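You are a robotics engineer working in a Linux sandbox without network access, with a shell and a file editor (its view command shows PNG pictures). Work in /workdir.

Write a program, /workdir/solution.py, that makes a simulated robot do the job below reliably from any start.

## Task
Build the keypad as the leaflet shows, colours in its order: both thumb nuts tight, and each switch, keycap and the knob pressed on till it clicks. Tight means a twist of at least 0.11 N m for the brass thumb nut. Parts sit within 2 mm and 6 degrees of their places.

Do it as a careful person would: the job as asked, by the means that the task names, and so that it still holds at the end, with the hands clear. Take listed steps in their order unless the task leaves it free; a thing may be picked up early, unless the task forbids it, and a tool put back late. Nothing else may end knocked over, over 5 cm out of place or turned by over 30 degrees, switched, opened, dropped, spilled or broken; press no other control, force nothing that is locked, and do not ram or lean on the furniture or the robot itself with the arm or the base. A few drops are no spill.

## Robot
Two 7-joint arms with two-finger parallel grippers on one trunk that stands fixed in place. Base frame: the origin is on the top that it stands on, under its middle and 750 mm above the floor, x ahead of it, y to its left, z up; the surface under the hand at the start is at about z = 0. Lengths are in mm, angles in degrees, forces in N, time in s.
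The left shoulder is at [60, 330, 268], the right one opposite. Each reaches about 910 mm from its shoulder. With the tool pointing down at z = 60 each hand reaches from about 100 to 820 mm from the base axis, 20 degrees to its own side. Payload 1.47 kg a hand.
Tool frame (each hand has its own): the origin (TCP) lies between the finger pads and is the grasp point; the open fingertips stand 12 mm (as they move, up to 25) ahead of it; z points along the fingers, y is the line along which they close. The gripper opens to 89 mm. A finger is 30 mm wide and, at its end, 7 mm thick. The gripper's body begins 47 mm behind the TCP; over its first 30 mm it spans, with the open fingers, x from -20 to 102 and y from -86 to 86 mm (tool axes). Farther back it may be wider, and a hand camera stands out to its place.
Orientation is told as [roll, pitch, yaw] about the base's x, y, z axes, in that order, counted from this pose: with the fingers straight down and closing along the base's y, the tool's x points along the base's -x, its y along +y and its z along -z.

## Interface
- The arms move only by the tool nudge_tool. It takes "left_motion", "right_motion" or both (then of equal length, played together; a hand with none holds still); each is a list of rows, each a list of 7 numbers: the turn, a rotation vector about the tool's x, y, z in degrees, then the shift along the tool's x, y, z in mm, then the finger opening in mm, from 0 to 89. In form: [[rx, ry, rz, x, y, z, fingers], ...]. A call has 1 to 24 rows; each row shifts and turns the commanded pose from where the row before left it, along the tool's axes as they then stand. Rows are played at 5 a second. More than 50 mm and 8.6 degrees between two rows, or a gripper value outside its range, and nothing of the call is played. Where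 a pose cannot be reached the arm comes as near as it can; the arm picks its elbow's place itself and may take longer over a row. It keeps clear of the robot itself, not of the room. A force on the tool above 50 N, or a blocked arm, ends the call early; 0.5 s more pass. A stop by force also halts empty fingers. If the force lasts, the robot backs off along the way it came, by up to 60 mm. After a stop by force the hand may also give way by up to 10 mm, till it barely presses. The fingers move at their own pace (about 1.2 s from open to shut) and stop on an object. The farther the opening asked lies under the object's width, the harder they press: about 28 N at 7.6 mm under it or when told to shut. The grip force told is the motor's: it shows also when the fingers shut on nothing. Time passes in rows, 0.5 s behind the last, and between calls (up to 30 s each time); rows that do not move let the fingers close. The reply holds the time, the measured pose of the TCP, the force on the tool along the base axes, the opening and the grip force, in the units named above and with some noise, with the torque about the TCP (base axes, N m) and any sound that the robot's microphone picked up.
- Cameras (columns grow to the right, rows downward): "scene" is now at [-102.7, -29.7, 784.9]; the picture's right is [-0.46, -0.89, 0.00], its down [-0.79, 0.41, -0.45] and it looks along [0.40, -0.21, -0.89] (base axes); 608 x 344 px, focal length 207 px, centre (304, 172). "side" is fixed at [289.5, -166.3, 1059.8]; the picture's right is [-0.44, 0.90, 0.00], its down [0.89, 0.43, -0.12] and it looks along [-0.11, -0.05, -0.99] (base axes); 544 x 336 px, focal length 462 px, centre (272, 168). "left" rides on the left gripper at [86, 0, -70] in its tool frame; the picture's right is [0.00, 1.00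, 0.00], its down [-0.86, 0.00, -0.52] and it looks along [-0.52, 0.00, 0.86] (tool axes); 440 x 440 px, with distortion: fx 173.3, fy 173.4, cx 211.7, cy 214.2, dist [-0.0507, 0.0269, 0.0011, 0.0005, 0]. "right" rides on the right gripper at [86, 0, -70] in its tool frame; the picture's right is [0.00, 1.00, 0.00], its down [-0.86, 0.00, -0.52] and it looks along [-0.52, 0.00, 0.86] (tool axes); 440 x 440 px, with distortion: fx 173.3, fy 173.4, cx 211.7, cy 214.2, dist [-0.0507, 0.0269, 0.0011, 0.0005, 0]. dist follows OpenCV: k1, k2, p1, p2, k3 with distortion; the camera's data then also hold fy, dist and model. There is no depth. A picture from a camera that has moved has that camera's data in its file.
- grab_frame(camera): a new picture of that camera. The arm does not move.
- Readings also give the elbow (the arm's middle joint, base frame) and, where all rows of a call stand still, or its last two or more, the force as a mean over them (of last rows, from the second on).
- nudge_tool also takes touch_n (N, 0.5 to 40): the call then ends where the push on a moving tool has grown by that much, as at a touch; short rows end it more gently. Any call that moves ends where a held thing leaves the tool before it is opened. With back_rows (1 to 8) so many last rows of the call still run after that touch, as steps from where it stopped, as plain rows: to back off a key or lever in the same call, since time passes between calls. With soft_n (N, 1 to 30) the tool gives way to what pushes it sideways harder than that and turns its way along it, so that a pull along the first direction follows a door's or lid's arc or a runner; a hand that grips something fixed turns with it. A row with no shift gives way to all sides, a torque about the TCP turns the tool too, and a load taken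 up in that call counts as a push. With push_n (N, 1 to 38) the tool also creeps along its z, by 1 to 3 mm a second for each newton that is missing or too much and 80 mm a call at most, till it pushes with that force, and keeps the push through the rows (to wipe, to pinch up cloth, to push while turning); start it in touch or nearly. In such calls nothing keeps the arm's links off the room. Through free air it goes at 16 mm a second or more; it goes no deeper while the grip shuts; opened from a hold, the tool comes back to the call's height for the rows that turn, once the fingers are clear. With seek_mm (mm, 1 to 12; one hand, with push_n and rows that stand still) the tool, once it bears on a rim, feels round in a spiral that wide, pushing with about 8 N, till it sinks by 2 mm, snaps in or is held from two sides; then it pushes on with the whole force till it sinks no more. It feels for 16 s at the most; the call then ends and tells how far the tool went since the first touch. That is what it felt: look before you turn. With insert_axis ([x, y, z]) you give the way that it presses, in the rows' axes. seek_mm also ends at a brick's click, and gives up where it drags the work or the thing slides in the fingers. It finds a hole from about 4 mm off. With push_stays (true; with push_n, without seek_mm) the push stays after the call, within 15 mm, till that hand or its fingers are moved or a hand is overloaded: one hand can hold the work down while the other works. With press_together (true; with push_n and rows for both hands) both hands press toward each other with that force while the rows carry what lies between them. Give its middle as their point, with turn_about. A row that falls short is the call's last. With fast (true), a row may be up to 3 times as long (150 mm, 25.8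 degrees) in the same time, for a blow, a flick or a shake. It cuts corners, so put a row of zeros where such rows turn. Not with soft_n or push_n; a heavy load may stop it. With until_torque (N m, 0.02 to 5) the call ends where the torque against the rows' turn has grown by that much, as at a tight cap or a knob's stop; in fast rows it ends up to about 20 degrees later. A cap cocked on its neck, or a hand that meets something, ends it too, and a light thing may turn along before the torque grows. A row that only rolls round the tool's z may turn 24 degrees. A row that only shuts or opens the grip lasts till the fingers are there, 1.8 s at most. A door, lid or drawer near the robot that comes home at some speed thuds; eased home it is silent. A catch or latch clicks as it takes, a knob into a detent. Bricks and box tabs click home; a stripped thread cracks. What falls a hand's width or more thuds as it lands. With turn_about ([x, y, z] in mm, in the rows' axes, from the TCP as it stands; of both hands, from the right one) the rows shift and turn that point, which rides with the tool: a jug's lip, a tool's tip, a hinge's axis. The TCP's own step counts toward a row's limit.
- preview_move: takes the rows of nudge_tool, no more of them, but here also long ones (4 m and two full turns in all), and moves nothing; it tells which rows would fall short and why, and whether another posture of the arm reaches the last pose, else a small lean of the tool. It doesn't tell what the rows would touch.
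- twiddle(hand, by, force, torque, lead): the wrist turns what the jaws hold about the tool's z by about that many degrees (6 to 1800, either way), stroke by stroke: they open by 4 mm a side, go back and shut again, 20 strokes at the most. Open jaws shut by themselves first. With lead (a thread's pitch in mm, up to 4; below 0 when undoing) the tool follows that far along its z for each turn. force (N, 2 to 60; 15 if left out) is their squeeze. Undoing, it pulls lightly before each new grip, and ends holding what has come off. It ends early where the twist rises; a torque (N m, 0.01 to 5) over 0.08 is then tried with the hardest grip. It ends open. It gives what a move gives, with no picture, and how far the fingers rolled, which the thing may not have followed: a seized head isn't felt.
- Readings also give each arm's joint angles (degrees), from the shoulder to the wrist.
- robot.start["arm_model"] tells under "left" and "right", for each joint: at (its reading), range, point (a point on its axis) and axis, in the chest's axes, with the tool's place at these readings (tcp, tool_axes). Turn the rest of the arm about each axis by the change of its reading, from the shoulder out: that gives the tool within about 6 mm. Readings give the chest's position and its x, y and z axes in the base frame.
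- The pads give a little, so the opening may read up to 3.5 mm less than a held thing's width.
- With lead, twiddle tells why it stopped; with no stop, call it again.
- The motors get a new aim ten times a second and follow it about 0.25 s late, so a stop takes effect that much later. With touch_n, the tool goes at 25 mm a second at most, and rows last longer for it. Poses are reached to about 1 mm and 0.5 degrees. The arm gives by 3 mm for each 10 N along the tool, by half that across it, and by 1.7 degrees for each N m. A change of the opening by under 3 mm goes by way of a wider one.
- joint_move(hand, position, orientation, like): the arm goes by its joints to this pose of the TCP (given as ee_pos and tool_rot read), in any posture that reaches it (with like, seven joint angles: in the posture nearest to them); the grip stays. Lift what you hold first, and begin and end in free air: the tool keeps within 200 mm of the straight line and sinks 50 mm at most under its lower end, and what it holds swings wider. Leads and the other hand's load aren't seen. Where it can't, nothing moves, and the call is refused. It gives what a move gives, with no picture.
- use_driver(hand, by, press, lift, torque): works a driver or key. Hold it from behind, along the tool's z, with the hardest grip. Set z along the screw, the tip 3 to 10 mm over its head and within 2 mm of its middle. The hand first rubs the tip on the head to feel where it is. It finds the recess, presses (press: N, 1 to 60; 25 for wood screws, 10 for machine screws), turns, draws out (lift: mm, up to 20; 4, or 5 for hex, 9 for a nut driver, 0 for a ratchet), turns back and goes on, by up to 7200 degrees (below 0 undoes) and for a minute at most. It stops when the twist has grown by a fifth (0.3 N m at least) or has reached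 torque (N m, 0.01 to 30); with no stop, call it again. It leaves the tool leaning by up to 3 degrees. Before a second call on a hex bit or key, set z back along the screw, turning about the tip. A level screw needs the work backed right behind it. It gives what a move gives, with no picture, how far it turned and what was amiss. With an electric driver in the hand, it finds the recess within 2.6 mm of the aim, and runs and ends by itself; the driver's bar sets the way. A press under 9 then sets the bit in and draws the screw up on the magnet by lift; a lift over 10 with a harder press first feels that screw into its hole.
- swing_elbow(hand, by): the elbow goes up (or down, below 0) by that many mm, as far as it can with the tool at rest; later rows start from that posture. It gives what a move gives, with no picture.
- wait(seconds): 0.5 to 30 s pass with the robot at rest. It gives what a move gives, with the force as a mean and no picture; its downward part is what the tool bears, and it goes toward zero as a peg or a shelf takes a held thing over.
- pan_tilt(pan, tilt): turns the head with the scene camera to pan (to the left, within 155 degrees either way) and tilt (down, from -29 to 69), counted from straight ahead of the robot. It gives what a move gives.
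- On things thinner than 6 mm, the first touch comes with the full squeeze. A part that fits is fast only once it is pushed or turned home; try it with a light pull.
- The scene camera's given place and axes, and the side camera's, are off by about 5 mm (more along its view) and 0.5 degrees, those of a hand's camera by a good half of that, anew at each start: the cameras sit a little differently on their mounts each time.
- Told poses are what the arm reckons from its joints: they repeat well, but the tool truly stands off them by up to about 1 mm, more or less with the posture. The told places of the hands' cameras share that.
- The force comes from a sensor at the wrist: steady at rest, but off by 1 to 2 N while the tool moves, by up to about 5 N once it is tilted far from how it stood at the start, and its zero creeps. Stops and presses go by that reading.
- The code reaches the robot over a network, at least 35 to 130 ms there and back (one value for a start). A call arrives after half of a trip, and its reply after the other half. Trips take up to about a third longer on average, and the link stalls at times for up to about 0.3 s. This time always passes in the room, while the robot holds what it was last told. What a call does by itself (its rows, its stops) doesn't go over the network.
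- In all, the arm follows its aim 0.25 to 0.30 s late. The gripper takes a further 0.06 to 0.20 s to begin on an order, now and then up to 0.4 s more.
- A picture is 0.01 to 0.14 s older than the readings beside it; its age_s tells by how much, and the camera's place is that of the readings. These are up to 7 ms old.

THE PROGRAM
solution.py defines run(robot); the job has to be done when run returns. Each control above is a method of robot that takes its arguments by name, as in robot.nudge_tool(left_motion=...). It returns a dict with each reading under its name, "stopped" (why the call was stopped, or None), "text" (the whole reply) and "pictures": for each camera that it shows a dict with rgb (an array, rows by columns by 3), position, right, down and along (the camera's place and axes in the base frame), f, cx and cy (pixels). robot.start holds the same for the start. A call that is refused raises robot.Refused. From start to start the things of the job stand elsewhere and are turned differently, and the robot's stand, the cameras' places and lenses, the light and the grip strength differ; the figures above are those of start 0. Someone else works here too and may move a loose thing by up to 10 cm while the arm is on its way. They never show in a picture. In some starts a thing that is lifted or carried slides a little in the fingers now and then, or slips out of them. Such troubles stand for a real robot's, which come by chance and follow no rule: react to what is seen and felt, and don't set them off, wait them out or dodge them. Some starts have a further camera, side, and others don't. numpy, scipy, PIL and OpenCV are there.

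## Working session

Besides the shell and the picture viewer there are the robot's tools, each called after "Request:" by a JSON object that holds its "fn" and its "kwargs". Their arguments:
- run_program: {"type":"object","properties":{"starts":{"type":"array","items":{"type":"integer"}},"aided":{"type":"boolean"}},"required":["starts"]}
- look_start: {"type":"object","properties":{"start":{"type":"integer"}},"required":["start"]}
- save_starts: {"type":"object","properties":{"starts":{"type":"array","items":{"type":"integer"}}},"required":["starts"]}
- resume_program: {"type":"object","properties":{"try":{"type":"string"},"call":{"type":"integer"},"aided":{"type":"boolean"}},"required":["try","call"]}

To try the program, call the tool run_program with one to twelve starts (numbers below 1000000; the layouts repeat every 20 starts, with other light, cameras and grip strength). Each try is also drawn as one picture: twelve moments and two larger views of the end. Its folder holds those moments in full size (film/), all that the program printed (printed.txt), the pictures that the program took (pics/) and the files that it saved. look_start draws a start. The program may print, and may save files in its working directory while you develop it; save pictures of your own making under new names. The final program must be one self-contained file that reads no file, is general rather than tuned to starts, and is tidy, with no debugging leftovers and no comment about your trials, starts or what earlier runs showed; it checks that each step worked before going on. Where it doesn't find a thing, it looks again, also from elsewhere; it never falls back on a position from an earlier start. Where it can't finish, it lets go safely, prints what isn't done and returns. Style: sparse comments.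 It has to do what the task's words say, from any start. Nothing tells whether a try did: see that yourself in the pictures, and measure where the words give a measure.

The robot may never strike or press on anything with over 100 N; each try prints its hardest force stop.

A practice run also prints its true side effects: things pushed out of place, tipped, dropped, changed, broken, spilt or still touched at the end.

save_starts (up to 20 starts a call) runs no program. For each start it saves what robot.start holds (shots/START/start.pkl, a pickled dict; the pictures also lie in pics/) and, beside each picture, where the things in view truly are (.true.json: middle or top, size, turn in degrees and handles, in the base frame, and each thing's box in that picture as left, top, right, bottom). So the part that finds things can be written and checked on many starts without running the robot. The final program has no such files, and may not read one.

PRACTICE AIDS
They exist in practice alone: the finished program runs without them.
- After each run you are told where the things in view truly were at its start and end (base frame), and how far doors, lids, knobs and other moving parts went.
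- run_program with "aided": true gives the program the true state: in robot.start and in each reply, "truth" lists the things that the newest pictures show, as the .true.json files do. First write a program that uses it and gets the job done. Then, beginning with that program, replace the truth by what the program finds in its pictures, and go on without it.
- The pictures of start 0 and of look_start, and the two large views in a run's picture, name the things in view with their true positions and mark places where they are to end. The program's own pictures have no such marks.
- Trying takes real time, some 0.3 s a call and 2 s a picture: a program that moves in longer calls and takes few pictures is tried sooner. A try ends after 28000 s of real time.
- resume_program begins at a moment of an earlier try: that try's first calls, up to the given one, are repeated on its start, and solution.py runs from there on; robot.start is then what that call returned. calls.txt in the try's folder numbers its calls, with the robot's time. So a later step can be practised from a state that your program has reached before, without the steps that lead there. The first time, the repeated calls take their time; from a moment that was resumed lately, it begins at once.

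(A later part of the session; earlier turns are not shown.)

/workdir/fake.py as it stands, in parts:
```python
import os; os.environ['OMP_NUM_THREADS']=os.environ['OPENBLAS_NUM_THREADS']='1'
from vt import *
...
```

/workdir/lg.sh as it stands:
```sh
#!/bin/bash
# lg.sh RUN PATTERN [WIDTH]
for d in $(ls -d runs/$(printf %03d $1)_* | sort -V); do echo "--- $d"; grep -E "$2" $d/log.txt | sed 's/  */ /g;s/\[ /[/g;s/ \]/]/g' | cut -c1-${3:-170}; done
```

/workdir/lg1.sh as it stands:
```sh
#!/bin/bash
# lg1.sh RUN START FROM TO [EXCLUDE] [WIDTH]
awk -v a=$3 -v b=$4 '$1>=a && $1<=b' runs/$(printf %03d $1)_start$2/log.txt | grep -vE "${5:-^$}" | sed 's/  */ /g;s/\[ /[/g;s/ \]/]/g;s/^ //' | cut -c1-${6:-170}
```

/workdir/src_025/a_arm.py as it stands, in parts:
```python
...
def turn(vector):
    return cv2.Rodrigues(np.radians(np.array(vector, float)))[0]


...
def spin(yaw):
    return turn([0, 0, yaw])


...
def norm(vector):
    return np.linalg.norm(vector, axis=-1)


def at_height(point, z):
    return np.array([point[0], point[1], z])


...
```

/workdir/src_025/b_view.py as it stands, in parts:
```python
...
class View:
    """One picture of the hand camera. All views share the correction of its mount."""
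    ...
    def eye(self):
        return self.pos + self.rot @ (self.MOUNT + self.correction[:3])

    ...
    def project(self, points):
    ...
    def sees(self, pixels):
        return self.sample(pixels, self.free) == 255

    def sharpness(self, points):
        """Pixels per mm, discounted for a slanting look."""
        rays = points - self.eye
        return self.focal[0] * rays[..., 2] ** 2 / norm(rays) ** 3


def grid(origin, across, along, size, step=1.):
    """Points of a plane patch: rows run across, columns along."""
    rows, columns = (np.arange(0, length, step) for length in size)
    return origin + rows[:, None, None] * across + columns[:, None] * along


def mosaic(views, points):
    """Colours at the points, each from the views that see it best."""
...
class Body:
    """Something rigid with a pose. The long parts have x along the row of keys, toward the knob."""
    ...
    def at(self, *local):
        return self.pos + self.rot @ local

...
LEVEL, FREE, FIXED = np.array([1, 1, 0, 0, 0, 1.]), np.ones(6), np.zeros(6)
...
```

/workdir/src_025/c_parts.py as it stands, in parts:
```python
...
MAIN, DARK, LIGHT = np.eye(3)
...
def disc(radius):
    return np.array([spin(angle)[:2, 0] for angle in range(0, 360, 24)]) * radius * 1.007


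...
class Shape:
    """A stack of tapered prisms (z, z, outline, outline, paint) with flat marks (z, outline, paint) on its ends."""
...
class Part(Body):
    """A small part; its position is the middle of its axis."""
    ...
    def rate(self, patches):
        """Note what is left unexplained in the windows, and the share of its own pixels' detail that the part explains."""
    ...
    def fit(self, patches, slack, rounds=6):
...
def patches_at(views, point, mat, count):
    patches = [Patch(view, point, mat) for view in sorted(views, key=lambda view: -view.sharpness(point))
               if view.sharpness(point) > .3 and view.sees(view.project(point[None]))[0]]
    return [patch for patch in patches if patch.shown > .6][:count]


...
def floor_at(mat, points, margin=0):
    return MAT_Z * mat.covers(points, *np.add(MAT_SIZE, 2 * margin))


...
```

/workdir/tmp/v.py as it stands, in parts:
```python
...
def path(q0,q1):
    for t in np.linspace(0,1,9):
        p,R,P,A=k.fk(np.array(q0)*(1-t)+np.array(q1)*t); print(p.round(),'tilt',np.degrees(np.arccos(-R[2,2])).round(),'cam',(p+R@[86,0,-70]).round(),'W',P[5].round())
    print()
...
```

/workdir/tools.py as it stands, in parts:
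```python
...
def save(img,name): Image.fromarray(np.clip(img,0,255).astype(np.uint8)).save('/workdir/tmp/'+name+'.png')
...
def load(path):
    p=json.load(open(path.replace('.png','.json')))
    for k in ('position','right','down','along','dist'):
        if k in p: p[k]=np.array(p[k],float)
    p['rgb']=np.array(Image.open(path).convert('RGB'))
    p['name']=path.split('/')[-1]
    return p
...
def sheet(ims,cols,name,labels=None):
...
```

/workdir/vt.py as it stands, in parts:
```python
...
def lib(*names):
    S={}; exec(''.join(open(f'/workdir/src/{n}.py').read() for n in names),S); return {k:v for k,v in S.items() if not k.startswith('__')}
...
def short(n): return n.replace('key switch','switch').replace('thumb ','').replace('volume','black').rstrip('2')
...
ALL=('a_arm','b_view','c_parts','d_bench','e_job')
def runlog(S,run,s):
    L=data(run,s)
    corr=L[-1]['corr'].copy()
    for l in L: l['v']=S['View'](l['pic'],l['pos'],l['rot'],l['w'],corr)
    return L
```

```bash
cd /workdir; ./lg1.sh 25 54 100 900 'REFUSED|roll |search|keypad' 170 | head -70
```

```text
104 #69 measure 0.39 [293.96 -285.07 25.07] -89.58 0.74 [0.44] ([293.0, -285.0, 34.0], -90.0, 0)
104 #69 == the plate
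114 #76 measure 0.31 [199.31 -409.97 21.21] -90.03 0.16 [0.87] ([199.0, -410.0, 19.0], -90.0, 0)
114 #76 plan 0.15 [-0. -0. 17.27] open 60 direct True flip True yaw -90.03
120 #82 sight [294.15 -285.02 27.17] -89.87 0.5 True
127 #88 refit True [199.51 -409.91 21.38] -90.08 1.46 0.84 ([199.0, -410.0, 19.0], -90.0, 0)
133 #92 took 42.0
146 #100 TROUBLE the plate: no free way for the arm
146 #100 recover 42.0 [289. -291.7 172.4]
147 #101 set down
153 #104 release [200. -409.6 38.5] [-0.1 -0.1 -0.5] [199.62 -409.63 21.69] 1.33
176 #122 measure 0.29 [199.13 -409.57 21.02] -89.92 1.31 [0.88] ([199.0, -410.0, 19.0], -90.0, 0)
176 #122 plan 0.12 [0. 0. 17.27] open 60 direct True flip True yaw -269.92
184 #129 sight [293.95 -285.12 26.29] -89.9 0.53 True
189 #133 refit True [199.22 -409.6 21.16] -89.94 0.93 0.79 ([199.0, -410.0, 19.0], -90.0, 0)
194 #137 took 42.0
207 #145 TROUBLE the plate: no free way for the arm
207 #145 recover 42.0 [290.8 -289.4 171.6]
208 #146 set down
214 #149 release [199.1 -409.3 38.4] [0. 0.1 -0.8] [199.31 -409.35 21.35] 0.7
236 #166 measure 0.31 [198.52 -409.29 21.4] -89.82 2.99 [0.92] ([198.0, -409.0, 19.0], -90.0, 0)
236 #166 plan 0.23 [20. 0. 17.27] open 52 direct True flip True yaw -89.82
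241 #172 sight [294.47 -285.31 26.9] -90.03 0.62 True
245 #176 refit True [198.61 -409.38 21.45] -89.85 2.86 0.81 ([198.0, -409.0, 19.0], -90.0, 0)
251 #180 took 42.0
264 #188 TROUBLE the plate: no free way for the arm
264 #188 recover 42.0 [289.6 -311.3 172.5]
264 #189 set down
271 #192 * nudge_tool {'touch_n': 3} [198.1, -428.7, 40.3] [-0.4, 0.0, 0.0] stopped in row 5 : touch
271 #192 release [198.1 -428.7 40.3] [-0.4 0. 0.] [198.84 -408.81 23.64] 2.81
293 #209 measure 0.32 [198.41 -408.43 21.45] -89.85 2.6 [0.9] ([198.0, -409.0, 19.0], -90.0, 0)
293 #209 plan 0.2 [45. 0. 17.27] open 52 direct True flip True yaw -89.85
298 #215 sight [294.29 -285.19 26.8] -89.97 0.56 True
304 #220 refit True [198.45 -408.47 21.53] -89.89 2.95 0.89 ([198.0, -409.0, 19.0], -90.0, 0)
309 #224 took 42.0
311 #226 in hand [-0.16 0.31 0.43] [0. 0.4 0.15] 0.74 [294.93 -285.27 65.97] ([294.0, -286.0, 62.0], -90.0, 0)
315 #228 * nudge_tool {'touch_n': 3} [293.8, -329.9, 49.2] [0.5, 0.2, 0.5] stopped in row 11 : touch
315 #228 release [293.8 -329.9 49.2] [0.5 0.2 0.5] [294. -284.96 31.93] 0.22
328 #237 measure 0.41 [293.43 -285.04 31.03] -89.92 0.37 [0.87] ([293.0, -285.0, 28.0], -90.0, 0)
328 #237 == the first thumb nut
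394 #286 inspect 0.31 brass nut 1 brass nut [185.37 -549.2 11.5] tilt 0 m 0.84 e 0.3 err [0.37 -0.2 -0.5] 0 0
394 #286 plan 0.25 [0. 0. 23.59] open 26.31 direct True flip True yaw 2.81
397 #289 confirm True brass nut [185.38 -549.33 11.5] tilt 0 m 0.82 e 0.3 err [0.38 -0.33 -0.5] 0 0
402 #293 took 16.0
407 #297 slide 0.0 0.15
408 #298 hold err [1.08 0.64 -0.3] 0
411 #299 push 4 12 [292.3 -191.9 64.3] [0. -0.2 3.9] 35.4
412 #300 push 1 3 [292.3 -191.9 64.4] [0.6 0.3 0.2] 35.5
485 #336 * nudge_tool {'until_torque': 0.08} [293.2, -191.8, 58.5] [1.5, -1.5, -0.3] stopped in row 12 : the torque grew by the amount asked
492 #343 tighten 0.17 [292.4 -191. 58.8]
494 #345 == the second thumb nut
512 #361 inspect 9.81 brass nut 3 brass nut [153.36 -2.76 6.13] tilt 31 m 0.56 e 0.15 err [-2.64 1.24 -1.87] 0 90
512 #361 plan 0.05 [6. 0. 22.15] open 27.31 direct False flip True yaw -188.84
524 #364 confirm True brass nut [153.36 -2.76 6.13] tilt 31 m 0.55 e 0.15 err [-2.64 1.24 -1.87] 0 90
529 #368 took 15.2
529 #368 set down
537 #372 * nudge_tool {'touch_n': 3} [186.0, -68.0, 35.3] [1.0, 0.2, 0.1] stopped in row 4 : touch
537 #372 release [186. -68. 35.3] [1. 0.2 0.1] [200.31 -59.73 19.72] 0.13
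562 #390 inspect 9.46 brass nut 3 brass nut [194.95 -61.06 10.43] tilt 0 m 0.85 e 0.3 err [-0.05 0.94 -1.57] 0 180
562 #390 plan 0.21 [0. 0. 23.59] open 26.31 direct True flip True yaw 33.26
573 #393 confirm True brass nut [194.92 -61.1 11.5] tilt 0 m 0.82 e 0.3 err [-0.08 0.9 -0.5] 0 180
579 #397 took 16.0
583 #401 slide 1.0 0.1
584 #402 hold err [-1.01 0.46 0.3] 179
587 #403 push 4 12 [293.4 -378.7 60.3] [-1.5 0.7 8.3] 30.8
589 #404 push 1 3 [293.3 -378.7 60.3] [0.1 0.4 0.4] 30.8
704 #465 TROUBLE the second thumb nut: it did not take the thread
704 #465 recover 15.6 [293.1 -378.5 72.5]
705 #467 set down
716 #470 release [240.1 -479.5 36.3] [0.1 0.3 -0.2] [240.02 -479.77 12.3] 0.22
```

```bash
cd /workdir; cat runs/025_*/log.txt | grep REFUSED | sed 's/.*} //' | cut -c1-100 | sort | uniq -c; ./lg1.sh 25 54 130 146 '^$' 175 | head -14; ./lg1.sh 25 45 555 580 '^$' 175 | head; ./lg1.sh 25 48 420 436 '^$' 175 | head -5
```

```text
    662 it found no way there; nothing moved
133 #92 took 42.0
138 #95 REFUSED joint_move {'position': [294, -285, 82], 'orientation': [0, 0, -90], 'like': [-79, 6, 94, 145, 170, -36, 113]} it found no way there; nothing moved
140 #96 REFUSED joint_move {'position': [294, -285, 82], 'orientation': [0, 0, -90], 'like': [-79, 6, 94, 145, 170, -36, 113]} it found no way there; nothing moved
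140 #96 REFUSED joint_move {'position': [285, -297, 123], 'orientation': [-6, -8, -89], 'like': [-80, 5, 99, 140, 167, -50, 119]} it found no way there; nothing moved
142 #97 REFUSED joint_move {'position': [285, -297, 123], 'orientation': [-6, -8, -89], 'like': [-80, 5, 99, 140, 167, -50, 119]} it found no way there; nothing moved
143 #98 REFUSED joint_move {'position': [294, -285, 82], 'orientation': [0, 0, -90], 'like': [-79, 6, 94, 145, 170, -36, 113]} it found no way there; nothing moved
144 #99 REFUSED joint_move {'position': [294, -285, 82], 'orientation': [0, 0, -90], 'like': [-79, 6, 94, 145, 170, -36, 113]} it found no way there; nothing moved
144 #99 REFUSED joint_move {'position': [290, -289, 142], 'orientation': [-6, -9, -89], 'like': [-78, 10, 103, 138, 161, -55, 128]} it found no way there; nothing moved
146 #100 REFUSED joint_move {'position': [290, -289, 142], 'orientation': [-6, -9, -89], 'like': [-78, 10, 103, 138, 161, -55, 128]} it found no way there; nothing moved
146 #100 TROUBLE the plate: no free way for the arm
146 #100 recover 42.0 [289. -291.7 172.4]
555 #363 REFUSED joint_move {'position': [273, -44, 102], 'orientation': [7, 41, -155], 'like': [2, -38, 73, 172, -6, -1, 62]} it found no way there; nothing moved
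556 #364 REFUSED joint_move {'position': [273, -44, 102], 'orientation': [7, 41, -155], 'like': [2, -38, 73, 172, -6, -1, 62]} it found no way there; nothing moved
558 #365 REFUSED joint_move {'position': [275, -53, 148], 'orientation': [5, 48, -162], 'like': [15, -49, 65, 174, -8, 9, 71]} it found no way there; nothing moved
559 #366 REFUSED joint_move {'position': [275, -53, 148], 'orientation': [5, 48, -162], 'like': [15, -49, 65, 174, -8, 9, 71]} it found no way there; nothing moved
559 #366 REFUSED joint_move {'position': [273, -47, 173], 'orientation': [6, 45, -158], 'like': [23, -47, 52, 172, -9, 15, 61]} it found no way there; nothing moved
561 #367 REFUSED joint_move {'position': [301, -60, 203], 'orientation': [5, 55, -167], 'like': [15, -56, 60, 171, -8, 15, 69]} it found no way there; nothing moved
562 #368 REFUSED joint_move {'position': [301, -60, 203], 'orientation': [5, 55, -167], 'like': [15, -56, 60, 171, -8, 15, 69]} it found no way there; nothing moved
563 #369 REFUSED joint_move {'position': [301, -60, 203], 'orientation': [5, 55, -167], 'like': [15, -56, 60, 171, -8, 15, 69]} it found no way there; nothing moved
563 #369 TROUBLE the second thumb nut: no free way for the arm
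563 #369 recover 15.7 [293.6 -55.4 241.2]
425 #292 confirm True brass nut [156.84 -219.73 5.5] tilt 0 m 0.85 e 0.68 err [-0.16 -0.73 -0.5] 0 0
431 #296 took 16.0
434 #298 TROUBLE the second thumb nut: no free way for the arm
434 #298 recover 16.0 [156.5 -220.1 290.6]
435 #299 set down
```

```bash
cd /workdir; ./lg1.sh 25 47 146 215 'REFUSED' 150 | head -12; ./lg1.sh 25 55 1100 1708 'REFUSED|roll |keypad|push|release' 400 | awk '{ if ($3=="search") print substr($0,1,330); else print substr($0,1,110)}' | head -24
```

```text
148 #97 * joint_move {} [291.4, -291.1, 173.3] [0.0, 0.2, -0.6] stopped : the held thing left the tool
148 #97 TROUBLE the plate: it slipped in the fingers
148 #97 recover 0.0 [291.4 -291.1 173.3]
168 #112 measure 0.32 [301.41 -281.96 27.21] -86.65 20.95 [0.21] ([296.0, -299.0, 42.0], -92.0, 7)
192 #128 measure 0.38 [301.18 -282.02 26.99] -87.11 25.25 [0.26] ([296.0, -299.0, 42.0], -92.0, 7)
1150 #807 search 17.35 [251.59 -185.85 6.] 600 130 120 151 white switch -0.07 40 -160, white keycap 0.20 60 0, white switch -0.01 62 -431, wooden block 0.01 74 272, white switch 0.07 135 -315, brass nut 0.10 196 -352, wooden block 0.75 199 -101, wooden block 0.17 201 -17, brass nut 0.30 202 -267, white keycap 0.01 213 -626, blac
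1192 #828 fold False
1214 #840 fold True
1326 #919 search 19.18 [251.59 -185.85 6.] 600 130 90 184 white switch 0.11 60 0, black knob -0.03 117 -395, white keycap 0.03 165 -30, white keycap 0.01 165 97, wooden block 0.52 198 -351, brass nut 0.18 202 -267, wooden block 0.66 200 -16, brass nut 0.05 205 -102, black knob 0.00 213 -622, white switch 0.02 218 -543, white swi
1343 #921 inspect 0.35 white keycap 1 white keycap [308.15 -440.83 12.] tilt 0 m 0.85 e 0.54 err [-0.85 -0.83 
1362 #936 inspect 8.24 brass nut 3 brass nut [201.07 -101.24 13.05] tilt 94 m 0.67 e 0.07 err [-90.93 -8.24 -2
1371 #938 inspect 0.45 white keycap 1 None [341. 165. 11.]
1409 #962 inspect 11.11 brass nut 3 yellow switch [201.95 -270.22 12.88] tilt 101 m 0.7 e 0.1 err [-90.05 -112
1422 #965 inspect 0.36 white switch 1 None [336. -531. 11.]
1430 #970 inspect 0.44 white switch 1 None [60. 0. 11.]
1432 #972 inspect 0.63 black knob 1 None [340. 121. 11.]
1441 #978 inspect 0.45 white switch 1 None [218. -543. 11.]
1444 #980 inspect 0.51 white keycap 1 None [339. -460. 11.]
1450 #983 inspect 0.4 white keycap 1 None [165. -30. 11.]
1472 #998 inspect 7.18 white keycap 3 None [339. -427. 11.]
1483 #1001 inspect 0.38 white keycap 1 None [165. 97. 11.]
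1486 #1003 inspect 0.42 white keycap 1 None [339. -287. 11.]
1488 #1005 inspect 0.36 white keycap 1 None [340. -186. 11.]
1490 #1007 inspect 0.35 white switch 1 None [261. 147. 11.]
1512 #1016 fold False
1522 #1024 inspect 3.88 white switch 3 white switch [235.84 -612.83 17.1] tilt 31 m 0.42 e 0.22 err [-56.16 -4
1562 #1058 fold True
1608 #1090 search 10.93 [251.59 -185.85 6.] 600 130 140 233 wooden block 0.03 40 38, white keycap 0.11 60 -1, black knob -0.00 61 -101, white keycap -0.41 64 -639, black knob -0.02 74 -526, white switch 0.01 199 -350, wooden block 0.20 203 -267, wooden block 0.58 200 -15, wooden block 0.64 197 -100, white keycap -0.00 215 -628, 
1651 #1114 inspect 9.25 white switch 3 white switch [197.03 -346.11 12.63] tilt 102 m 0.63 e 0.07 err [-94.97 
```

```bash
cd /workdir; grep -E ' search ' runs/025_start55/log.txt | while read l; do echo "$l" | cut -c1-40; echo "$l" | tr ',' '\n' | awk '$NF<-330 && $NF>-375 && $(NF-1)>300'; done; grep -n 'blue keycap' runs/025_start55/log.txt | grep -v search | cut -c1-150; cat tools.py | head -40
```

```text
236 #180 search 12.24 [ 251.59 -185.85  
 blue switch -0.05 334 -355
1150 #807 search 17.35 [ 251.59 -185.85 
 blue switch -0.07 335 -356
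1326 #919 search 19.18 [ 251.59 -185.85 
 blue switch -0.26 332 -355
1608 #1090 search 10.93 [ 251.59 -185.85
 blue switch -0.19 335 -356
272:1027 #718 == the blue keycap
372:1706 #1144 TROUBLE Giving up: the blue keycap is not to be seen
import pickle, json, glob, numpy as np, cv2
from PIL import Image
def start(i): return pickle.load(open(f'/workdir/shots/{i}/start.pkl','rb'))
def truth(i):
    d={}
    for f in glob.glob(f'/workdir/shots/{i}/pics/*.true.json'):
        for t in json.load(open(f))['things']:
            d[(t['name'],tuple(t['centre']))]=t
    return list(d.values())
def up(img,k,box=None):
    if box: img=img[box[1]:box[3],box[0]:box[2]]
    return cv2.resize(img,None,fx=k,fy=k,interpolation=cv2.INTER_CUBIC)
def save(img,name): Image.fromarray(np.clip(img,0,255).astype(np.uint8)).save('/workdir/tmp/'+name+'.png')
def ortho(p,x0,x1,y0,y1,z,k):
    # picture as the robot sees it: up = +x, right = -y
    xs=np.arange(x1,x0,-1/k); ys=np.arange(y1,y0,-1/k)
    P=np.stack(np.broadcast_arrays(xs[:,None],ys[None,:],z+0.),-1)
    uv=proj(p,P)
    return cv2.remap(p['rgb'],uv[...,0].astype(np.float32),uv[...,1].astype(np.float32),cv2.INTER_CUBIC)
def proj(p,P):
    d=np.asarray(P,float)-p['position']
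    zz=np.maximum(d@np.asarray(p['along']),1e-3)
    x=d@np.asarray(p['right'])/zz;y=d@np.asarray(p['down'])/zz
    if 'dist' in p:
        k1,k2,p1,p2,k3=p['dist']; r2=x*x+y*y; g=1+k1*r2+k2*r2*r2+k3*r2**3
        x,y=x*g+2*p1*x*y+p2*(r2+2*x*x),y*g+p1*(r2+2*y*y)+2*p2*x*y
    return np.stack([p['cx']+p['f']*x,p['cy']+p.get('fy',p['f'])*y],-1)
def load(path):
    p=json.load(open(path.replace('.png','.json')))
    for k in ('position','right','down','along','dist'):
        if k in p: p[k]=np.array(p[k],float)
    p['rgb']=np.array(Image.open(path).convert('RGB'))
    p['name']=path.split('/')[-1]
    return p
def pics(run,cam=''):
    import os
    d=glob.glob(f'/workdir/runs/{int(run):03d}_*')[0]
    return [load(f) for f in sorted(glob.glob(d+f'/pics/*{cam}.png'))]
def sheet(ims,cols,name,labels=None):
    h=max(i.shape[0] for i in ims); w=max(i.shape[1] for i in ims)
```

```bash
cd /workdir; cat > t30.py <<'E'
from vt import *
S=lib(*ALL); globals().update(S)
L=runlog(S,25,55)
V=[l['v'] for l in L if 'search' in l['tag'] and 1027<l['clock']<1151]
pts=grid(np.array([150,-480,11.]),*np.eye(3)[:2],(230,260),.5)
im=mosaic(V,pts)[::-1,::-1]
p=np.array([324,-354,11.]); best=sorted(V,key=lambda v:-v.sharpness(p)*v.sees(v.project(p[None]))[0])[:2]
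ims=[im]
for v in best:
    u,w=v.project(p).astype(int); ims.append(cv2.resize(v.rgb[max(0,w-55):w+55,max(0,u-30):u+30],(250,460),interpolation=cv2.INTER_CUBIC)); print(v.eye.round())
save(np.hstack(ims),'a')
E
python3 t30.py
```

```text
[ 262. -399.  188.]
[ 162. -413.  187.]
```

View /workdir/tmp/a.png

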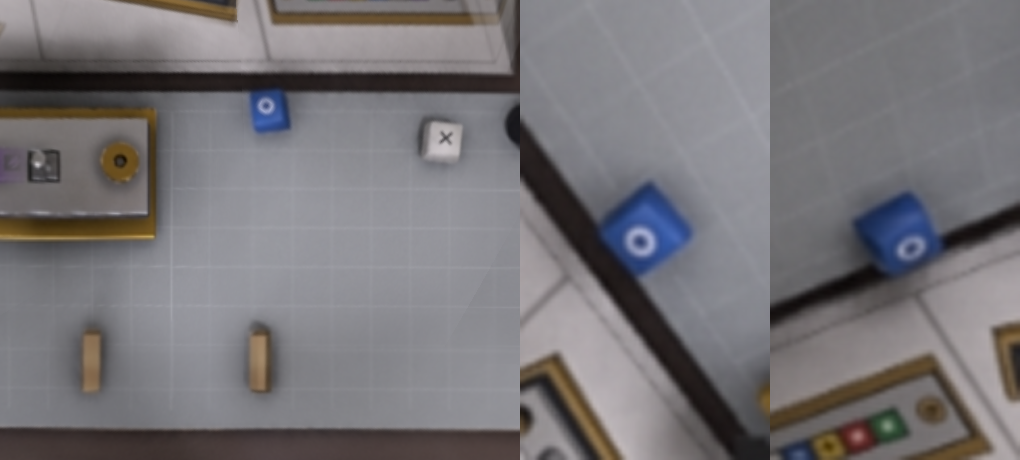

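```bash
cd /workdir; ./lg1.sh 25 49 940 1300 'REFUSED|roll |keypad|push|search|set down|confirm True|fold|touch' 125 | sed 's/blue switch//g' | head -44
```

```text
945 #645 took 13.7
953 #648 release [200.5 -40.2 38.5] [0.8 -0.1 0.7] [200.39 -40.16 14.2] 0.22
958 #653 inspect 0.23  1  [201.81 -40.57 13.6] tilt 0 m 0.83 e 0.26 err [-0.19 -0.57 -0.4] -0.7 0
958 #653 plan 0.73 [0. 0. 24.95] open 29.37 direct False flip True yaw -165.73
967 #660 took 13.7
974 #663 release [200.2 -20.6 38.5] [1. -0.1 0.4] [200.24 -20.58 13.8] 0.0
979 #668 inspect 0.29  1  [202.78 -19.25 13.6] tilt 0 m 0.87 e 0.26 err [-0.22 -0.25 -0.4] -0.0 0
979 #668 plan 0.7 [0. 0. 24.95] open 26.0 direct False flip True yaw -150.03
988 #675 took 13.1
996 #678 release [219.6 -60.9 39.1] [0.8 0.2 0.7] [219.92 -60.76 14.2] 0.1
1002 #683 inspect 0.22  1  [219.71 -60.99 13.6] tilt 0 m 0.76 e 0.29 err [-0.29 0.01 -0.4] -0.2 0
1002 #683 plan 0.7 [0. 0. 24.95] open 29.37 direct False flip True yaw -165.21
1011 #690 took 13.7
1019 #693 release [259.5 -80.1 38.9] [0.7 0.1 0.6] [260.14 -80.1 13.9] 0.2
1024 #698 inspect 0.26  1  [258.88 -80.49 13.6] tilt 0 m 0.82 e 0.28 err [-0.12 -0.49 -0.4] 0.4 0
1024 #698 plan 0.72 [0. 0. 24.95] open 29.37 direct False flip True yaw -164.65
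1033 #705 took 13.7
1041 #708 release [240. -79.8 39.7] [0.8 0.2 0.6] [239.98 -79.81 14.3] 0.1
1044 #711 TROUBLE the : it would not stand upright
1050 #715 inspect 0.18  1  [240.87 -78.88 13.6] tilt 0 m 0.84 e 0.27 err [-0.13 0.12 -0.4] 0.2 0
1050 #715 plan 0.55 [0. 0. 24.95] open 29.37 direct False flip True yaw 15.17
1059 #722 took 13.7
1067 #725 release [220. -59.7 38.8] [0.7 0. 0.6] [220.01 -59.7 14.1] 0.1
1072 #730 inspect 0.21  1  [221.41 -58.98 13.6] tilt 0 m 0.85 e 0.25 err [-0.59 0.02 -0.4] -0.1 0
1072 #730 plan 0.72 [0. 0. 24.95] open 26.0 direct False flip True yaw 29.91
1081 #737 took 13.1
1089 #740 release [220.7 -59.8 38.8] [1. 0.2 0.5] [220.44 -60. 13.7] 0.14
1093 #745 inspect 0.2  1  [220.74 -59.61 13.6] tilt 0 m 0.84 e 0.27 err [-0.26 0.39 -0.4] -1.0 0
1093 #745 plan 0.69 [0. 0. 24.95] open 26.0 direct False flip True yaw 29.02
1102 #752 took 13.1
1110 #755 release [219.9 -59.9 38.9] [0.8 0.1 0.3] [219.95 -59.82 14.5] 0.14
1115 #760 inspect 0.25  1  [219.72 -59.74 13.6] tilt 0 m 0.86 e 0.27 err [-0.28 0.26 -0.4] -0.7 0
1115 #760 plan 0.69 [0. 0. 24.95] open 26.0 direct False flip True yaw 29.32
1124 #767 took 13.7
1132 #770 release [220.1 -59.5 39.] [0.8 0.2 0.5] [219.91 -59.61 14.3] 0.0
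1137 #775 inspect 0.2  1  [219.81 -59.63 13.6] tilt 0 m 0.84 e 0.25 err [-0.19 0.37 -0.4] -0.1 0
1137 #775 plan 0.69 [0. 0. 24.95] open 26.0 direct False flip True yaw 29.92
1146 #782 took 13.1
1153 #785 release [220.5 -59.7 38.5] [0.5 0. 1.] [220.25 -59.84 13.9] 0.2
1157 #790 inspect 0.26  1  [220.3 -59.96 13.6] tilt 0 m 0.83 e 0.25 err [0.3 0.04 -0.4] -0.5 0
1157 #790 plan 0.71 [0. 0. 24.95] open 26.0 direct False flip True yaw 29.46
1166 #797 took 13.1
1174 #800 release [219.8 -60. 39.1] [0.8 0.5 0.7] [220.12 -59.77 13.9] 0.14
1177 #803 TROUBLE the : it would not stand upright
```

```bash
cd /workdir; for s in 41 45; do ./lg1.sh 25 $s 990 1760 'REFUSED|roll |keypad|push|set down|confirm True|fold|touch|heard|slide|hold err|release|took' 400 | awk '{ if ($3=="search") {n=split($0,a,","); o=""; for(i=1;i<=n;i++) if (a[i] ~ /blue/) o=o a[i]; print $1,$3,$5,$6,$8,$9,$10,o} else print substr($0,1,80)}' | tail -n +2 | head -26; echo; done
```

```text
992 #700 recover 0.0 [291.6 -212.3 90.5]
995 #703 stray None 0.05 [328.0, -111.0, 12.0]
998 #708 inspect 0.3 blue keycap 1 None [291.58 -206.13 11.]
1007 search [291.58 -206.13 130 130 138 
1028 #731 inspect 5.01 blue keycap 3 blue keycap [328.06 -110.99 20.85] tilt 0 m
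1028 #731 plan 0.23 [-9. 0. 23.1] open 29.0 direct True flip True yaw 18.81
1036 #734 confirm False blue keycap [328.06 -110.99 20.85] tilt 0 m 0.31 e 0.34 
1036 #734 TROUBLE the blue keycap: it has moved
1150 search [250.99 -284.91 600 130 120 
1181 #839 inspect 7.27 blue keycap 3 None [329. -111. 11.]
1319 search [250.99 -284.91 600 130 90 
1354 #961 inspect 8.05 blue keycap 3 blue keycap [328.46 -110.99 11.71] tilt 175
1354 #961 plan 0.18 [0. 0. 21.99] open 38 direct False flip True yaw 0.0
1400 #988 inspect 6.25 blue keycap 3 None [300.27 -19.46 11.]
1412 search [300.27 -19.46 130 130 210 
1432 #1008 inspect 6.69 blue keycap 3 None [306. -10. 11.]
1482 search [250.99 -284.91 600 130 120 
1516 #1067 inspect 7.04 blue keycap 3 None [305. -10. 11.]
1613 search [250.99 -284.91 600 130 90 
1647 #1160 inspect 6.68 blue keycap 3 None [306. -9. 11.]
1660 #1165 inspect 0.4 white switch 1 None [336. -629. 11.]
1686 #1181 inspect 10.91 black knob 3 None [155. -583. 11.]
1714 #1195 inspect 9.39 black knob 3 None [219. -643. 11.]
1727 #1198 inspect 0.4 white switch 1 None [164. -20. 11.]
1729 #1200 inspect 0.4 black knob 1 None [341. 67. 11.]
1735 #1205 inspect 0.38 white switch 1 None [236. -707. 11.]

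1020 #675 inspect 0.29 red keycap 1 red keycap [259.72 -439.32 12.] tilt 0 m 0.8
1020 #675 plan 0.2 [-6. -0. 23.1] open 29.0 direct True flip True yaw 7.15
1051 #699 == the yellow keycap
1056 #704 inspect 0.32 yellow keycap 1 yellow keycap [287.04 15.63 12.] tilt 0 m
1056 #704 plan 0.23 [-6. 0. 23.1] open 29.0 direct True flip True yaw -4.41
1084 #726 == the blue keycap
1090 #731 inspect 0.23 blue keycap 1 blue keycap [309.8 -439.62 12.] tilt 0 m 0.
1090 #731 plan 0.15 [-6. -0. 23.1] open 29.0 direct True flip True yaw 3.13
1102 #739 TEST DROP blue keycap 1 [290.96 -205.97 68.39]
1105 #742 TROUBLE the blue keycap: it slipped in the fingers
1105 #742 recover 0.0 [302.8 -212.4 90.9]
1108 #745 stray None 0.29 [343.0, -184.0, 12.0]
1112 #749 inspect 0.4 blue keycap 1 None [302.76 -206.57 11.]
1121 search [302.76 -206.57 130 130 154 
1143 #773 inspect 8.07 blue keycap 3 None [339. -184. 11.]
1194 search [250.7 -284.96 600 130 120 
1229 #835 inspect 6.99 blue switch 3 None [339. -183. 11.]
1372 search [250.7 -284.96 600 130 90 
1409 #956 inspect 7.61 blue switch 3 None [339. -184. 11.]
1435 #970 inspect 9.44 brass nut 3 brass nut [205.16 -116.82 14.77] tilt 91 m 0.
1445 #972 inspect 0.38 white switch 1 None [343. 67. 11.]
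1466 #988 inspect 8.42 brass nut 3 wooden block [197.71 -208.36 11.] tilt 0 m 0.
1484 #992 inspect 0.49 white keycap 1 None [216. -728. 11.]
1487 #994 inspect 0.34 white switch 1 None [291. -624. 11.]
1493 #998 inspect 0.41 white switch 1 None [339. 26. 11.]
1510 #1013 inspect 10.99 white keycap 3 None [62. 18. 11.]
```

```bash
cd /workdir; cat > t31.py <<'E'
from vt import *
import sys
S=lib(*ALL); globals().update(S)
ims=[]
for run,s,t0,t1,p in eval(sys.argv[1]):
    L=runlog(S,run,s); p=np.array(p,float); row=[]
    V=[l['v'] for l in L if t0<=l['clock']<=t1]
    for v in V[-4:]:
        r=int(v.focal[0]*19/norm(v.eye-p)); c=v.project(p)
        g=c+np.stack(np.meshgrid(np.linspace(-r,r,150),np.linspace(-r,r,150)),-1)
        row.append(cv2.remap(v.rgb,np.float32(g),None,cv2.INTER_CUBIC))
    ims+=row+[np.zeros((150,150,3))]*(4-len(row))
sheet(ims,8,'a')
E
python3 t31.py '[(25,41,1412,1432,(306,-9,12)),(25,41,1007,1028,(328,-111,12)),(25,54,538,562,(195,-62,12)),(25,54,495,512,(156,-4,8)),(25,45,1121,1143,(343,-184,12)),(25,44,585,700,(341,-365,12)),(25,50,811,900,(143,-320,9)),(25,49,1300,1420,(323,84,7))]'
```

```text
(no output)
```

View /workdir/tmp/a.png

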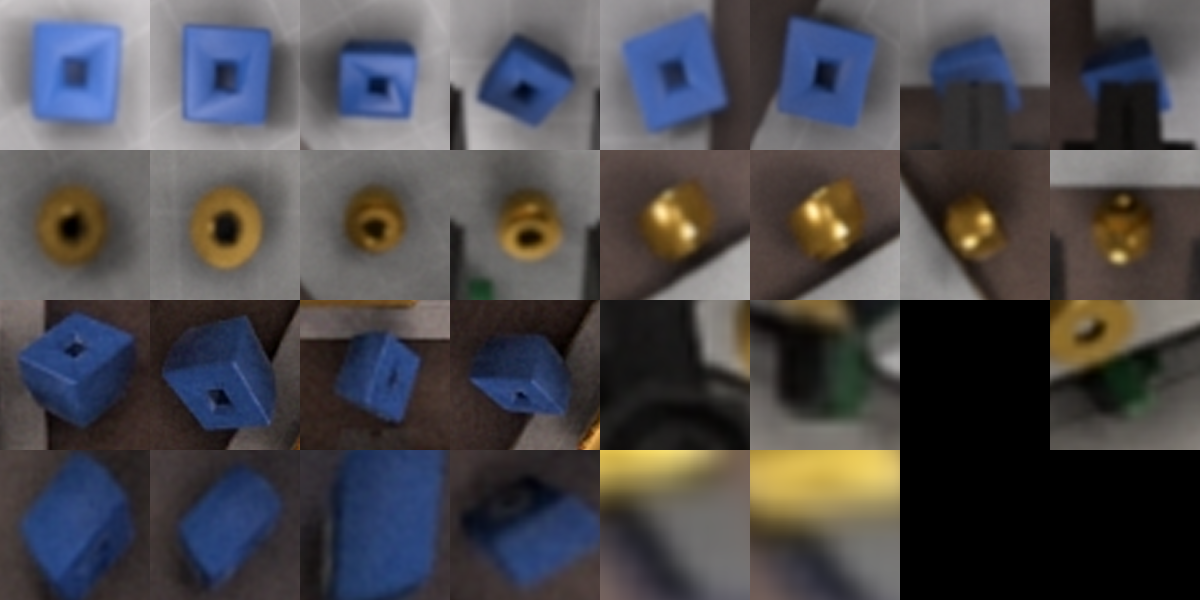

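```bash
cd /workdir; cat mkcases2.py; ./lg.sh 25 'inspect.*(nut 3 brass|cap 3 .*cap|switch 3 .*switch).*err' 140 | awk '$NF>8 || /tilt [1-9][0-9]/' | sed 's/inspect [0-9.]* [a-z]* [a-z]* 3//;s/\[[^]]*\]//' | head -40
```

```text
from vt import *
S=lib(*ALL); globals().update(S)
YP={40:-410,42:-310,43:-310,44:-410,45:-410,46:-510,47:-410,54:-410,56:-310,58:-410}
C=[c for c in pickle.load(open('tmp/cases.pkl','rb')) if c['id'][0]!=24]; J=[]
def pack(l): return (l['pic'],l['pos'],l['rot'],l['w'],l['v'].correction)
for s,yp in YP.items():
    L=runlog(S,24,s); mat=Body([250.9,yp+125,6],spin(-90))
    white=np.median(mosaic([l['v'] for l in L[:10]],grid(mat.at(-320,-80,0),*mat.rot.T[:2],(640,160),4)),(0,1)); white/=white.mean()
    for l,m in zip(L,L[1:]):
        if l['tag'].endswith('inspect') and l['pos'][2]>85 and m['tag'].endswith('inspect') and m['pos'][2]<80:
            T=[t for t in l['truth'] if t['size'][0]<50 and norm(np.array(t['centre'][:2])-m['pos'][:2])<14]
            c=dict(id=(24,s,round(l['clock'])),views=[pack(l),pack(m)],my=yp+125,white=white)
            if T: C.append(dict(c,t=T[0]))
            else: J.append(dict(c,spot=at_height(m['pos'],11)))
    groups=[]; prev=False
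    for l in L:
        on='search' in l['tag']
        if on and not prev: groups.append([])
        if on: groups[-1].append(l)
        prev=on
    for g in groups:
        for t in {(t['name'],tuple(t['centre'])):t for l in g for t in l['truth'] if t['size'][0]<50 and t['tilt']>35}.values():
            c=np.array(t['centre'],float); G=sorted([l for l in g if l['v'].sees(l['v'].project(c[None]))[0]],key=lambda l:-l['v'].sharpness(c))[:2]
            if len(G)==2 and G[0]['v'].sharpness(c)>.8: C.append(dict(id=(24,s,'search',round(g[0]['clock'])),views=[pack(x) for x in G],my=yp+125,white=white,t=t))
pickle.dump(C,open('tmp/cases.pkl','wb')); pickle.dump(J,open('tmp/junk.pkl','wb'))
print(len(C),[(c['id'][1:],short(c['t']['name']),c['t']['tilt']) for c in C if c['id'][0]==24]); print([(c['id'],c['spot'].round()) for c in J])
--- runs/025_start40
--- runs/025_start41
1028 #731  blue keycap  tilt 0 m 0.42 e 0.34 err [0.06 0.01 8.85] -0.2 180
1354 #961  blue keycap  tilt 175 m 0.23 e 0.32 err [0.46 0.01 -0.29] 0.0 180
--- runs/025_start43
 672 #493  blue switch  tilt 102 m 0.69 e 0.3 err [-0.45 0.03 -0.45] -4.7 105
--- runs/025_start44
 760 #506  green switch  tilt 80 m 0.54 e 0.23 err [0.03 -0.63 -0.22] -2.1 81
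 786 #523  green switch  tilt 81 m 0.49 e 0.25 err [0.04 -0.75 -0.34] -0.2 81
 811 #540  green switch  tilt 81 m 0.51 e 0.24 err [0.01 -0.56 -0.08] -1.4 81
 837 #557  green switch  tilt 80 m 0.51 e 0.23 err [-0.14 -0.75 -0.08] -1.8 81
 864 #574  green switch  tilt 79 m 0.52 e 0.22 err [0.05 -0.79 -0.26] -4.1 81
 891 #591  green switch  tilt 80 m 0.5 e 0.23 err [0.05 -0.75 -0.02] -2.2 81
--- runs/025_start45
 525 #353  brass nut  tilt 92 m 0.46 e 0.29 err [-0.9 0.72 -0.] 0 90
1435 #970  brass nut  tilt 91 m 0.64 e 0.15 err [-85.84 76.18 -21.23] 0 0
--- runs/025_start47
--- runs/025_start48
--- runs/025_start49
--- runs/025_start50
1124 #813  blue keycap  tilt 102 m 0.75 e 0.43 err [-0.43 0.87 -3.15] 8.9 103
1143 #829  blue keycap  tilt 101 m 0.55 e 0.68 err [-0.09 0.23 -1.44] 5.0 103
1384 #1030  blue keycap  tilt 101 m 0.48 e 0.62 err [-0.35 0.58 -1.31] 1.7 103
1409 #1046  blue keycap  tilt 100 m 0.54 e 0.61 err [-0.32 0.24 -1.3] 1.7 103
1436 #1062  blue keycap  tilt 100 m 0.55 e 0.67 err [-0.22 0.35 -1.2] 2.6 103
1461 #1078  blue keycap  tilt 101 m 0.55 e 0.65 err [-0.09 0.22 -0.85] -1.7 103
--- runs/025_start51
--- runs/025_start54
 512 #361  brass nut  tilt 31 m 0.56 e 0.15 err [-2.64 1.24 -1.87] 0 90
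 562 #390  brass nut  tilt 0 m 0.85 e 0.3 err [-0.05 0.94 -1.57] 0 180
 750 #492  brass nut  tilt 0 m 0.8 e 0.28 err [0.8 0.16 -1.55] 0 180
 950 #596  brass nut  tilt 0 m 0.8 e 0.27 err [0.73 -0.13 -1.69] 0 180
1150 #701  brass nut  tilt 0 m 0.79 e 0.26 err [0.74 0.28 -1.76] 0 180
1352 #805  brass nut  tilt 0 m 0.8 e 0.3 err [0.47 -0.55 -1.9] 0 180
1542 #908  brass nut  tilt 0 m 0.83 e 0.29 err [0.52 -0.18 -1.87] 0 180
1729 #1010  brass nut  tilt 0 m 0.8 e 0.28 err [0.56 -0.49 -1.52] 0 180
--- runs/025_start55
 595 #408  red switch  tilt 134 m 0.69 e 0.32 err [2. -0.74 -0.72] 1.5 137
 639 #437  red switch  tilt 135 m 0.65 e 0.26 err [2.11 -0.27 -0.04] 1.0 137
 696 #475  red switch  tilt 102 m 0.72 e 0.45 err [1.16 -0.14 -0.09] 4.6 105
```

```bash
cd /workdir; cat > mkcases3.py <<'E'
from vt import *
import sys,os
S=lib(*ALL); globals().update(S)
run=int(sys.argv[1]); C=[c for c in (pickle.load(open('tmp/cases3.pkl','rb')) if os.path.exists('tmp/cases3.pkl') else []) if c['id'][0]!=run]
def pack(l): return (l['pic'],l['pos'],l['rot'],l['w'],l['v'].correction)
for d in sorted(glob.glob(f'runs/{run:03d}_start*')):
    s=int(d.split('start')[1]); L=runlog(S,run,s)
    yp=[t for l in L for t in l['truth'] if t['name']=='switch plate'][0]['centre'][1]; mat=Body([250.9,yp+125,6],spin(-90))
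    white=np.median(mosaic([l['v'] for l in L[:10]],grid(mat.at(-320,-80,0),*mat.rot.T[:2],(640,160),4)),(0,1)); white/=white.mean()
    G=[]; last=None
    for i,l in enumerate(L):
        if l['tag'].endswith('inspect/snap') or l['tag'].endswith('inspect'):
            if last==i-1 and len(G[-1])<4 and l['clock']-G[-1][-1]['clock']<14 and (l['pos'][2]<88 or len(G[-1])>1): G[-1].append(l)
            else: G.append([l])
            last=i
    for g in G:
        if len(g)==4:
            e=g[0]['v'].eye; T=sorted([t for l in g for t in l['truth'] if t['size'][0]<50 and t['centre'][2]<25],key=lambda t:norm(np.array(t['centre'][:2])-g[1]['v'].eye[:2]))
            T=[t for t in T if norm(np.array(t['centre'][:2])-g[1]['v'].eye[:2])<16 or norm(np.array(t['centre'][:2])-e[:2])<16]
            C.append(dict(id=(run,s,round(g[0]['clock'])),views=[pack(l) for l in g[1:]],top=pack(g[0]),my=yp+125,white=white,t=T[0] if T else None,spot=at_height(g[1]['v'].eye,11)))
pickle.dump(C,open('tmp/cases3.pkl','wb'))
print(len(C),[(c['id'][1:],short(c['t']['name']),c['t']['tilt']) for c in C if c['t'] and c['id'][0]==run])
E
python3 mkcases3.py 25 | sed "s/[(),']//g" | cut -c1-1500
cat > t32.py <<'E'
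import os; os.environ['OMP_NUM_THREADS']=os.environ['OPENBLAS_NUM_THREADS']='1'
from vt import *
S=lib(*ALL); globals().update(S)
C=[c for f in ('cases','cases3') for c in pickle.load(open(f'tmp/{f}.pkl','rb')) if c['t'] and 'nut' in c['t']['name']]
ims=[]
for c in C:
    t=c['t']; p=np.array(t['centre'],float); V=[View(*v) for v in c['views']]
    for v in V:
        if norm(v.eye-p)<150 and (t['tilt']>8 or norm((v.eye-p)[:2])>45) and len(ims)<48 and c['id'][2:]not in((750,),(950,)):
            r=v.focal[0]*13/norm(v.eye-p); g=v.project(p)+np.stack(np.meshgrid(np.linspace(-r,r,120),np.linspace(-r,r,120)),-1)
            im=cv2.remap(v.rgb,np.float32(g),None,cv2.INTER_CUBIC); cv2.putText(im,'%d %d'%(c['id'][1],t['tilt']),(2,12),0,.45,(255,255,255)); ims.append(im)
print(len(ims)); sheet(ims,10,'a')
E
python3 t32.py
```

```text
61 [41 675 yellow switch 90 41 914 yellow keycap 0 41 1011 blue keycap 180 41 1164 blue keycap 180 41 1336 blue keycap 180 41 1384 blue keycap 180 41 1414 blue keycap 180 41 1499 blue keycap 180 41 1629 blue keycap 180 43 657 blue switch 105 43 972 blue keycap 103 44 430 brass nut 0 44 724 green switch 81 44 748 green switch 81 44 772 green switch 81 44 798 green switch 81 44 824 green switch 81 44 850 green switch 81 44 877 green switch 81 45 360 brass nut 90 45 510 brass nut 90 45 599 brass nut 0 45 1126 blue keycap 123 45 1210 blue keycap 123 45 1392 blue keycap 123 45 1675 blue keycap 123 48 385 brass nut 0 48 460 brass nut 0 48 506 brass nut 0 49 551 brass nut 0 49 894 blue switch 0 49 1434 blue switch 105 49 1656 blue switch 105 54 499 brass nut 90 54 543 brass nut 180 54 1526 brass nut 180 55 622 red switch 137 55 681 red switch 105 55 894 green keycap 23]
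27
```

View /workdir/tmp/a.png

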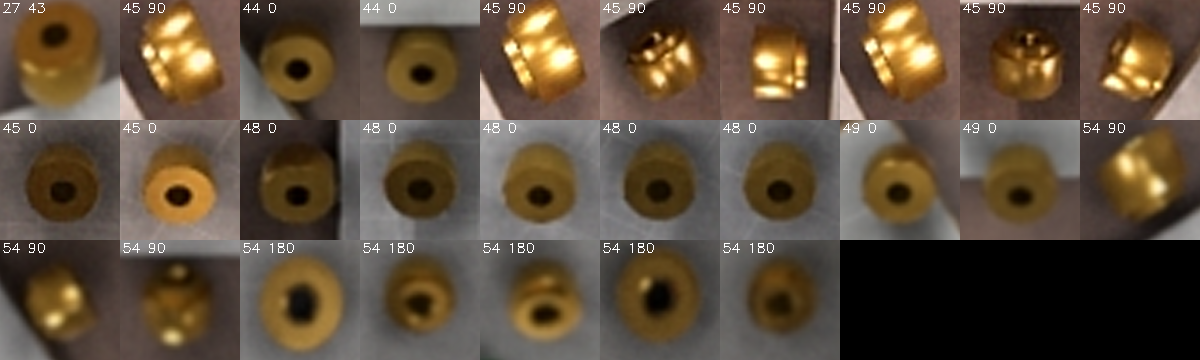

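```bash
cd /workdir; cat > t33.py <<'E'
import os; os.environ['OMP_NUM_THREADS']=os.environ['OPENBLAS_NUM_THREADS']='1'
from vt import *
import multiprocessing as mp
cv2.setNumThreads(1)
S=lib(*ALL); globals().update(S)
C=[c for c in pickle.load(open('tmp/cases3.pkl','rb')) if c['t'] and 'nut' in c['t']['name']]
def nut(hr=5.6,hh=3,R=7.6,H=11,top=2.55,bot=2.55,ch=0):
    L=[(0,hh,disc(hr),disc(hr),MAIN),(hh,H,disc(R),disc(R),MAIN)]
    return Shape('nut','brass',L,[(0,disc(bot),DARK),(H,disc(top),DARK)],(90,180))
def ev(kw):
    sh=nut(**kw); out={}
    for c in C:
        t=c['t']; mat=Body([250.9,c['my'],6],spin(-90)); p=np.array(t['centre'],float); P=patches_at([View(*v) for v in c['views']],p,mat,3)
        if t['tilt'] in(0,180):
            p[2]=floor_at(mat,p)+sh.height/2; b=Part(sh,p,turn([0,t['tilt'],0])).fit(P,LEVEL)
        else:
            p[2]=7.6; b=min([Part(sh,p,spin(y)@turn([0,90,0])).rate(P) for y in range(0,360,15)],key=lambda q:q.cost).fit(P,LEVEL,9)
        out.setdefault(t['tilt'],[]).append(b.cost)
    return kw,{k:round(float(np.mean(v)),2) for k,v in sorted(out.items())}
K=[{}]+[{k:v} for k,vs in dict(hr=(4.6,5.1,6.1),hh=(2,2.5,3.5),R=(7.3,7.9),H=(10.5,11.5,12),top=(2.3,2.8),bot=(3,3.4,3.8)).items() for v in vs]
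with mp.Pool(2) as P:
    for r in P.map(ev,K): print(*r)
E
python3 t33.py
```

```text
{} {0: 9.49, 90: 35.28, 180: 7.3}
{'hr': 4.6} {0: 9.5, 90: 36.21, 180: 7.29}
{'hr': 5.1} {0: 9.5, 90: 35.64, 180: 7.33}
{'hr': 6.1} {0: 9.6, 90: 35.25, 180: 7.21}
{'hh': 2} {0: 9.78, 90: 35.18, 180: 6.94}
{'hh': 2.5} {0: 9.6, 90: 35.09, 180: 7.1}
{'hh': 3.5} {0: 9.5, 90: 35.61, 180: 7.56}
{'R': 7.3} {0: 10.65, 90: 35.4, 180: 8.16}
{'R': 7.9} {0: 10.5, 90: 35.63, 180: 7.82}
{'H': 10.5} {0: 9.58, 90: 35.71, 180: 7.57}
{'H': 11.5} {0: 9.79, 90: 35.42, 180: 7.25}
{'H': 12} {0: 10.44, 90: 36.36, 180: 7.33}
{'top': 2.3} {0: 9.85, 90: 35.28, 180: 7.3}
{'top': 2.8} {0: 9.73, 90: 35.28, 180: 7.3}
{'bot': 3} {0: 9.49, 90: 35.35, 180: 7.79}
{'bot': 3.4} {0: 9.49, 90: 35.38, 180: 8.91}
{'bot': 3.8} {0: 9.49, 90: 35.43, 180: 10.51}
```

```bash
cd /workdir; ./lg1.sh 25 47 193 300 'REFUSED' 150 | head -12; cat > t34.py <<'E'
from vt import *
S=lib(*ALL); globals().update(S)
L=runlog(S,25,47)
ls=[l for l in L if 'measure' in l['tag'] and l['clock']>150]
print([(round(l['clock']),[(t['centre'],t['yaw'],t['tilt']) for t in l['truth'] if t['name']=='switch plate']) for l in L if 160<l['clock']<290][::3])
sheet([ls[0]['v'].rgb,ls[-3]['v'].rgb],2,'a')
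E
python3 t34.py | sed 's/\.0//g'
```

```text
219 #144 measure 0.31 [308.06 -280.45 22.57] -80.89 16.7 [0.17] ([296.0, -299.0, 42.0], -92.0, 7)
243 #161 measure 0.35 [296.59 -280.93 42.06] 88.25 6.77 [0.7] ([296.0, -299.0, 42.0], -92.0, 7)
243 #161 plan 0.22 [20. 0. 17.27] open 60 direct True flip True yaw 88.25
249 #167 sight [293.44 -284.89 25.79] -89.76 0.24 True
254 #170 refit False [296.59 -280.93 42.06] 88.25 6.77 0.7 ([312.0, -288.0, 32.0], -103.0, 35)
254 #170 TROUBLE the plate: it has moved
279 #186 measure 0.41 [355.16 -504.01 -8.51] -89.82 28.47 [0.36] ([312.0, -288.0, 32.0], -103.0, 35)
[(165, [([296, -299, 42], -92, 7)]), (173, [([296, -299, 42], -92, 7)]), (181, [([296, -299, 42], -92, 7)]), (192, [([296, -299, 42], -92, 7)]), (202, [([296, -299, 42], -92, 7)]), (215, [([296, -299, 42], -92, 7)]), (223, [([296, -299, 42], -92, 7)]), (230, [([296, -299, 42], -92, 7)]), (243, [([296, -299, 42], -92, 7)]), (249, [([312, -288, 32], -103, 35)]), (261, [([312, -288, 32], -103, 35)]), (274, [([312, -288, 32], -103, 35)]), (283, [([312, -288, 32], -103, 35)]), (290, [([312, -288, 32], -103, 35)])]
```

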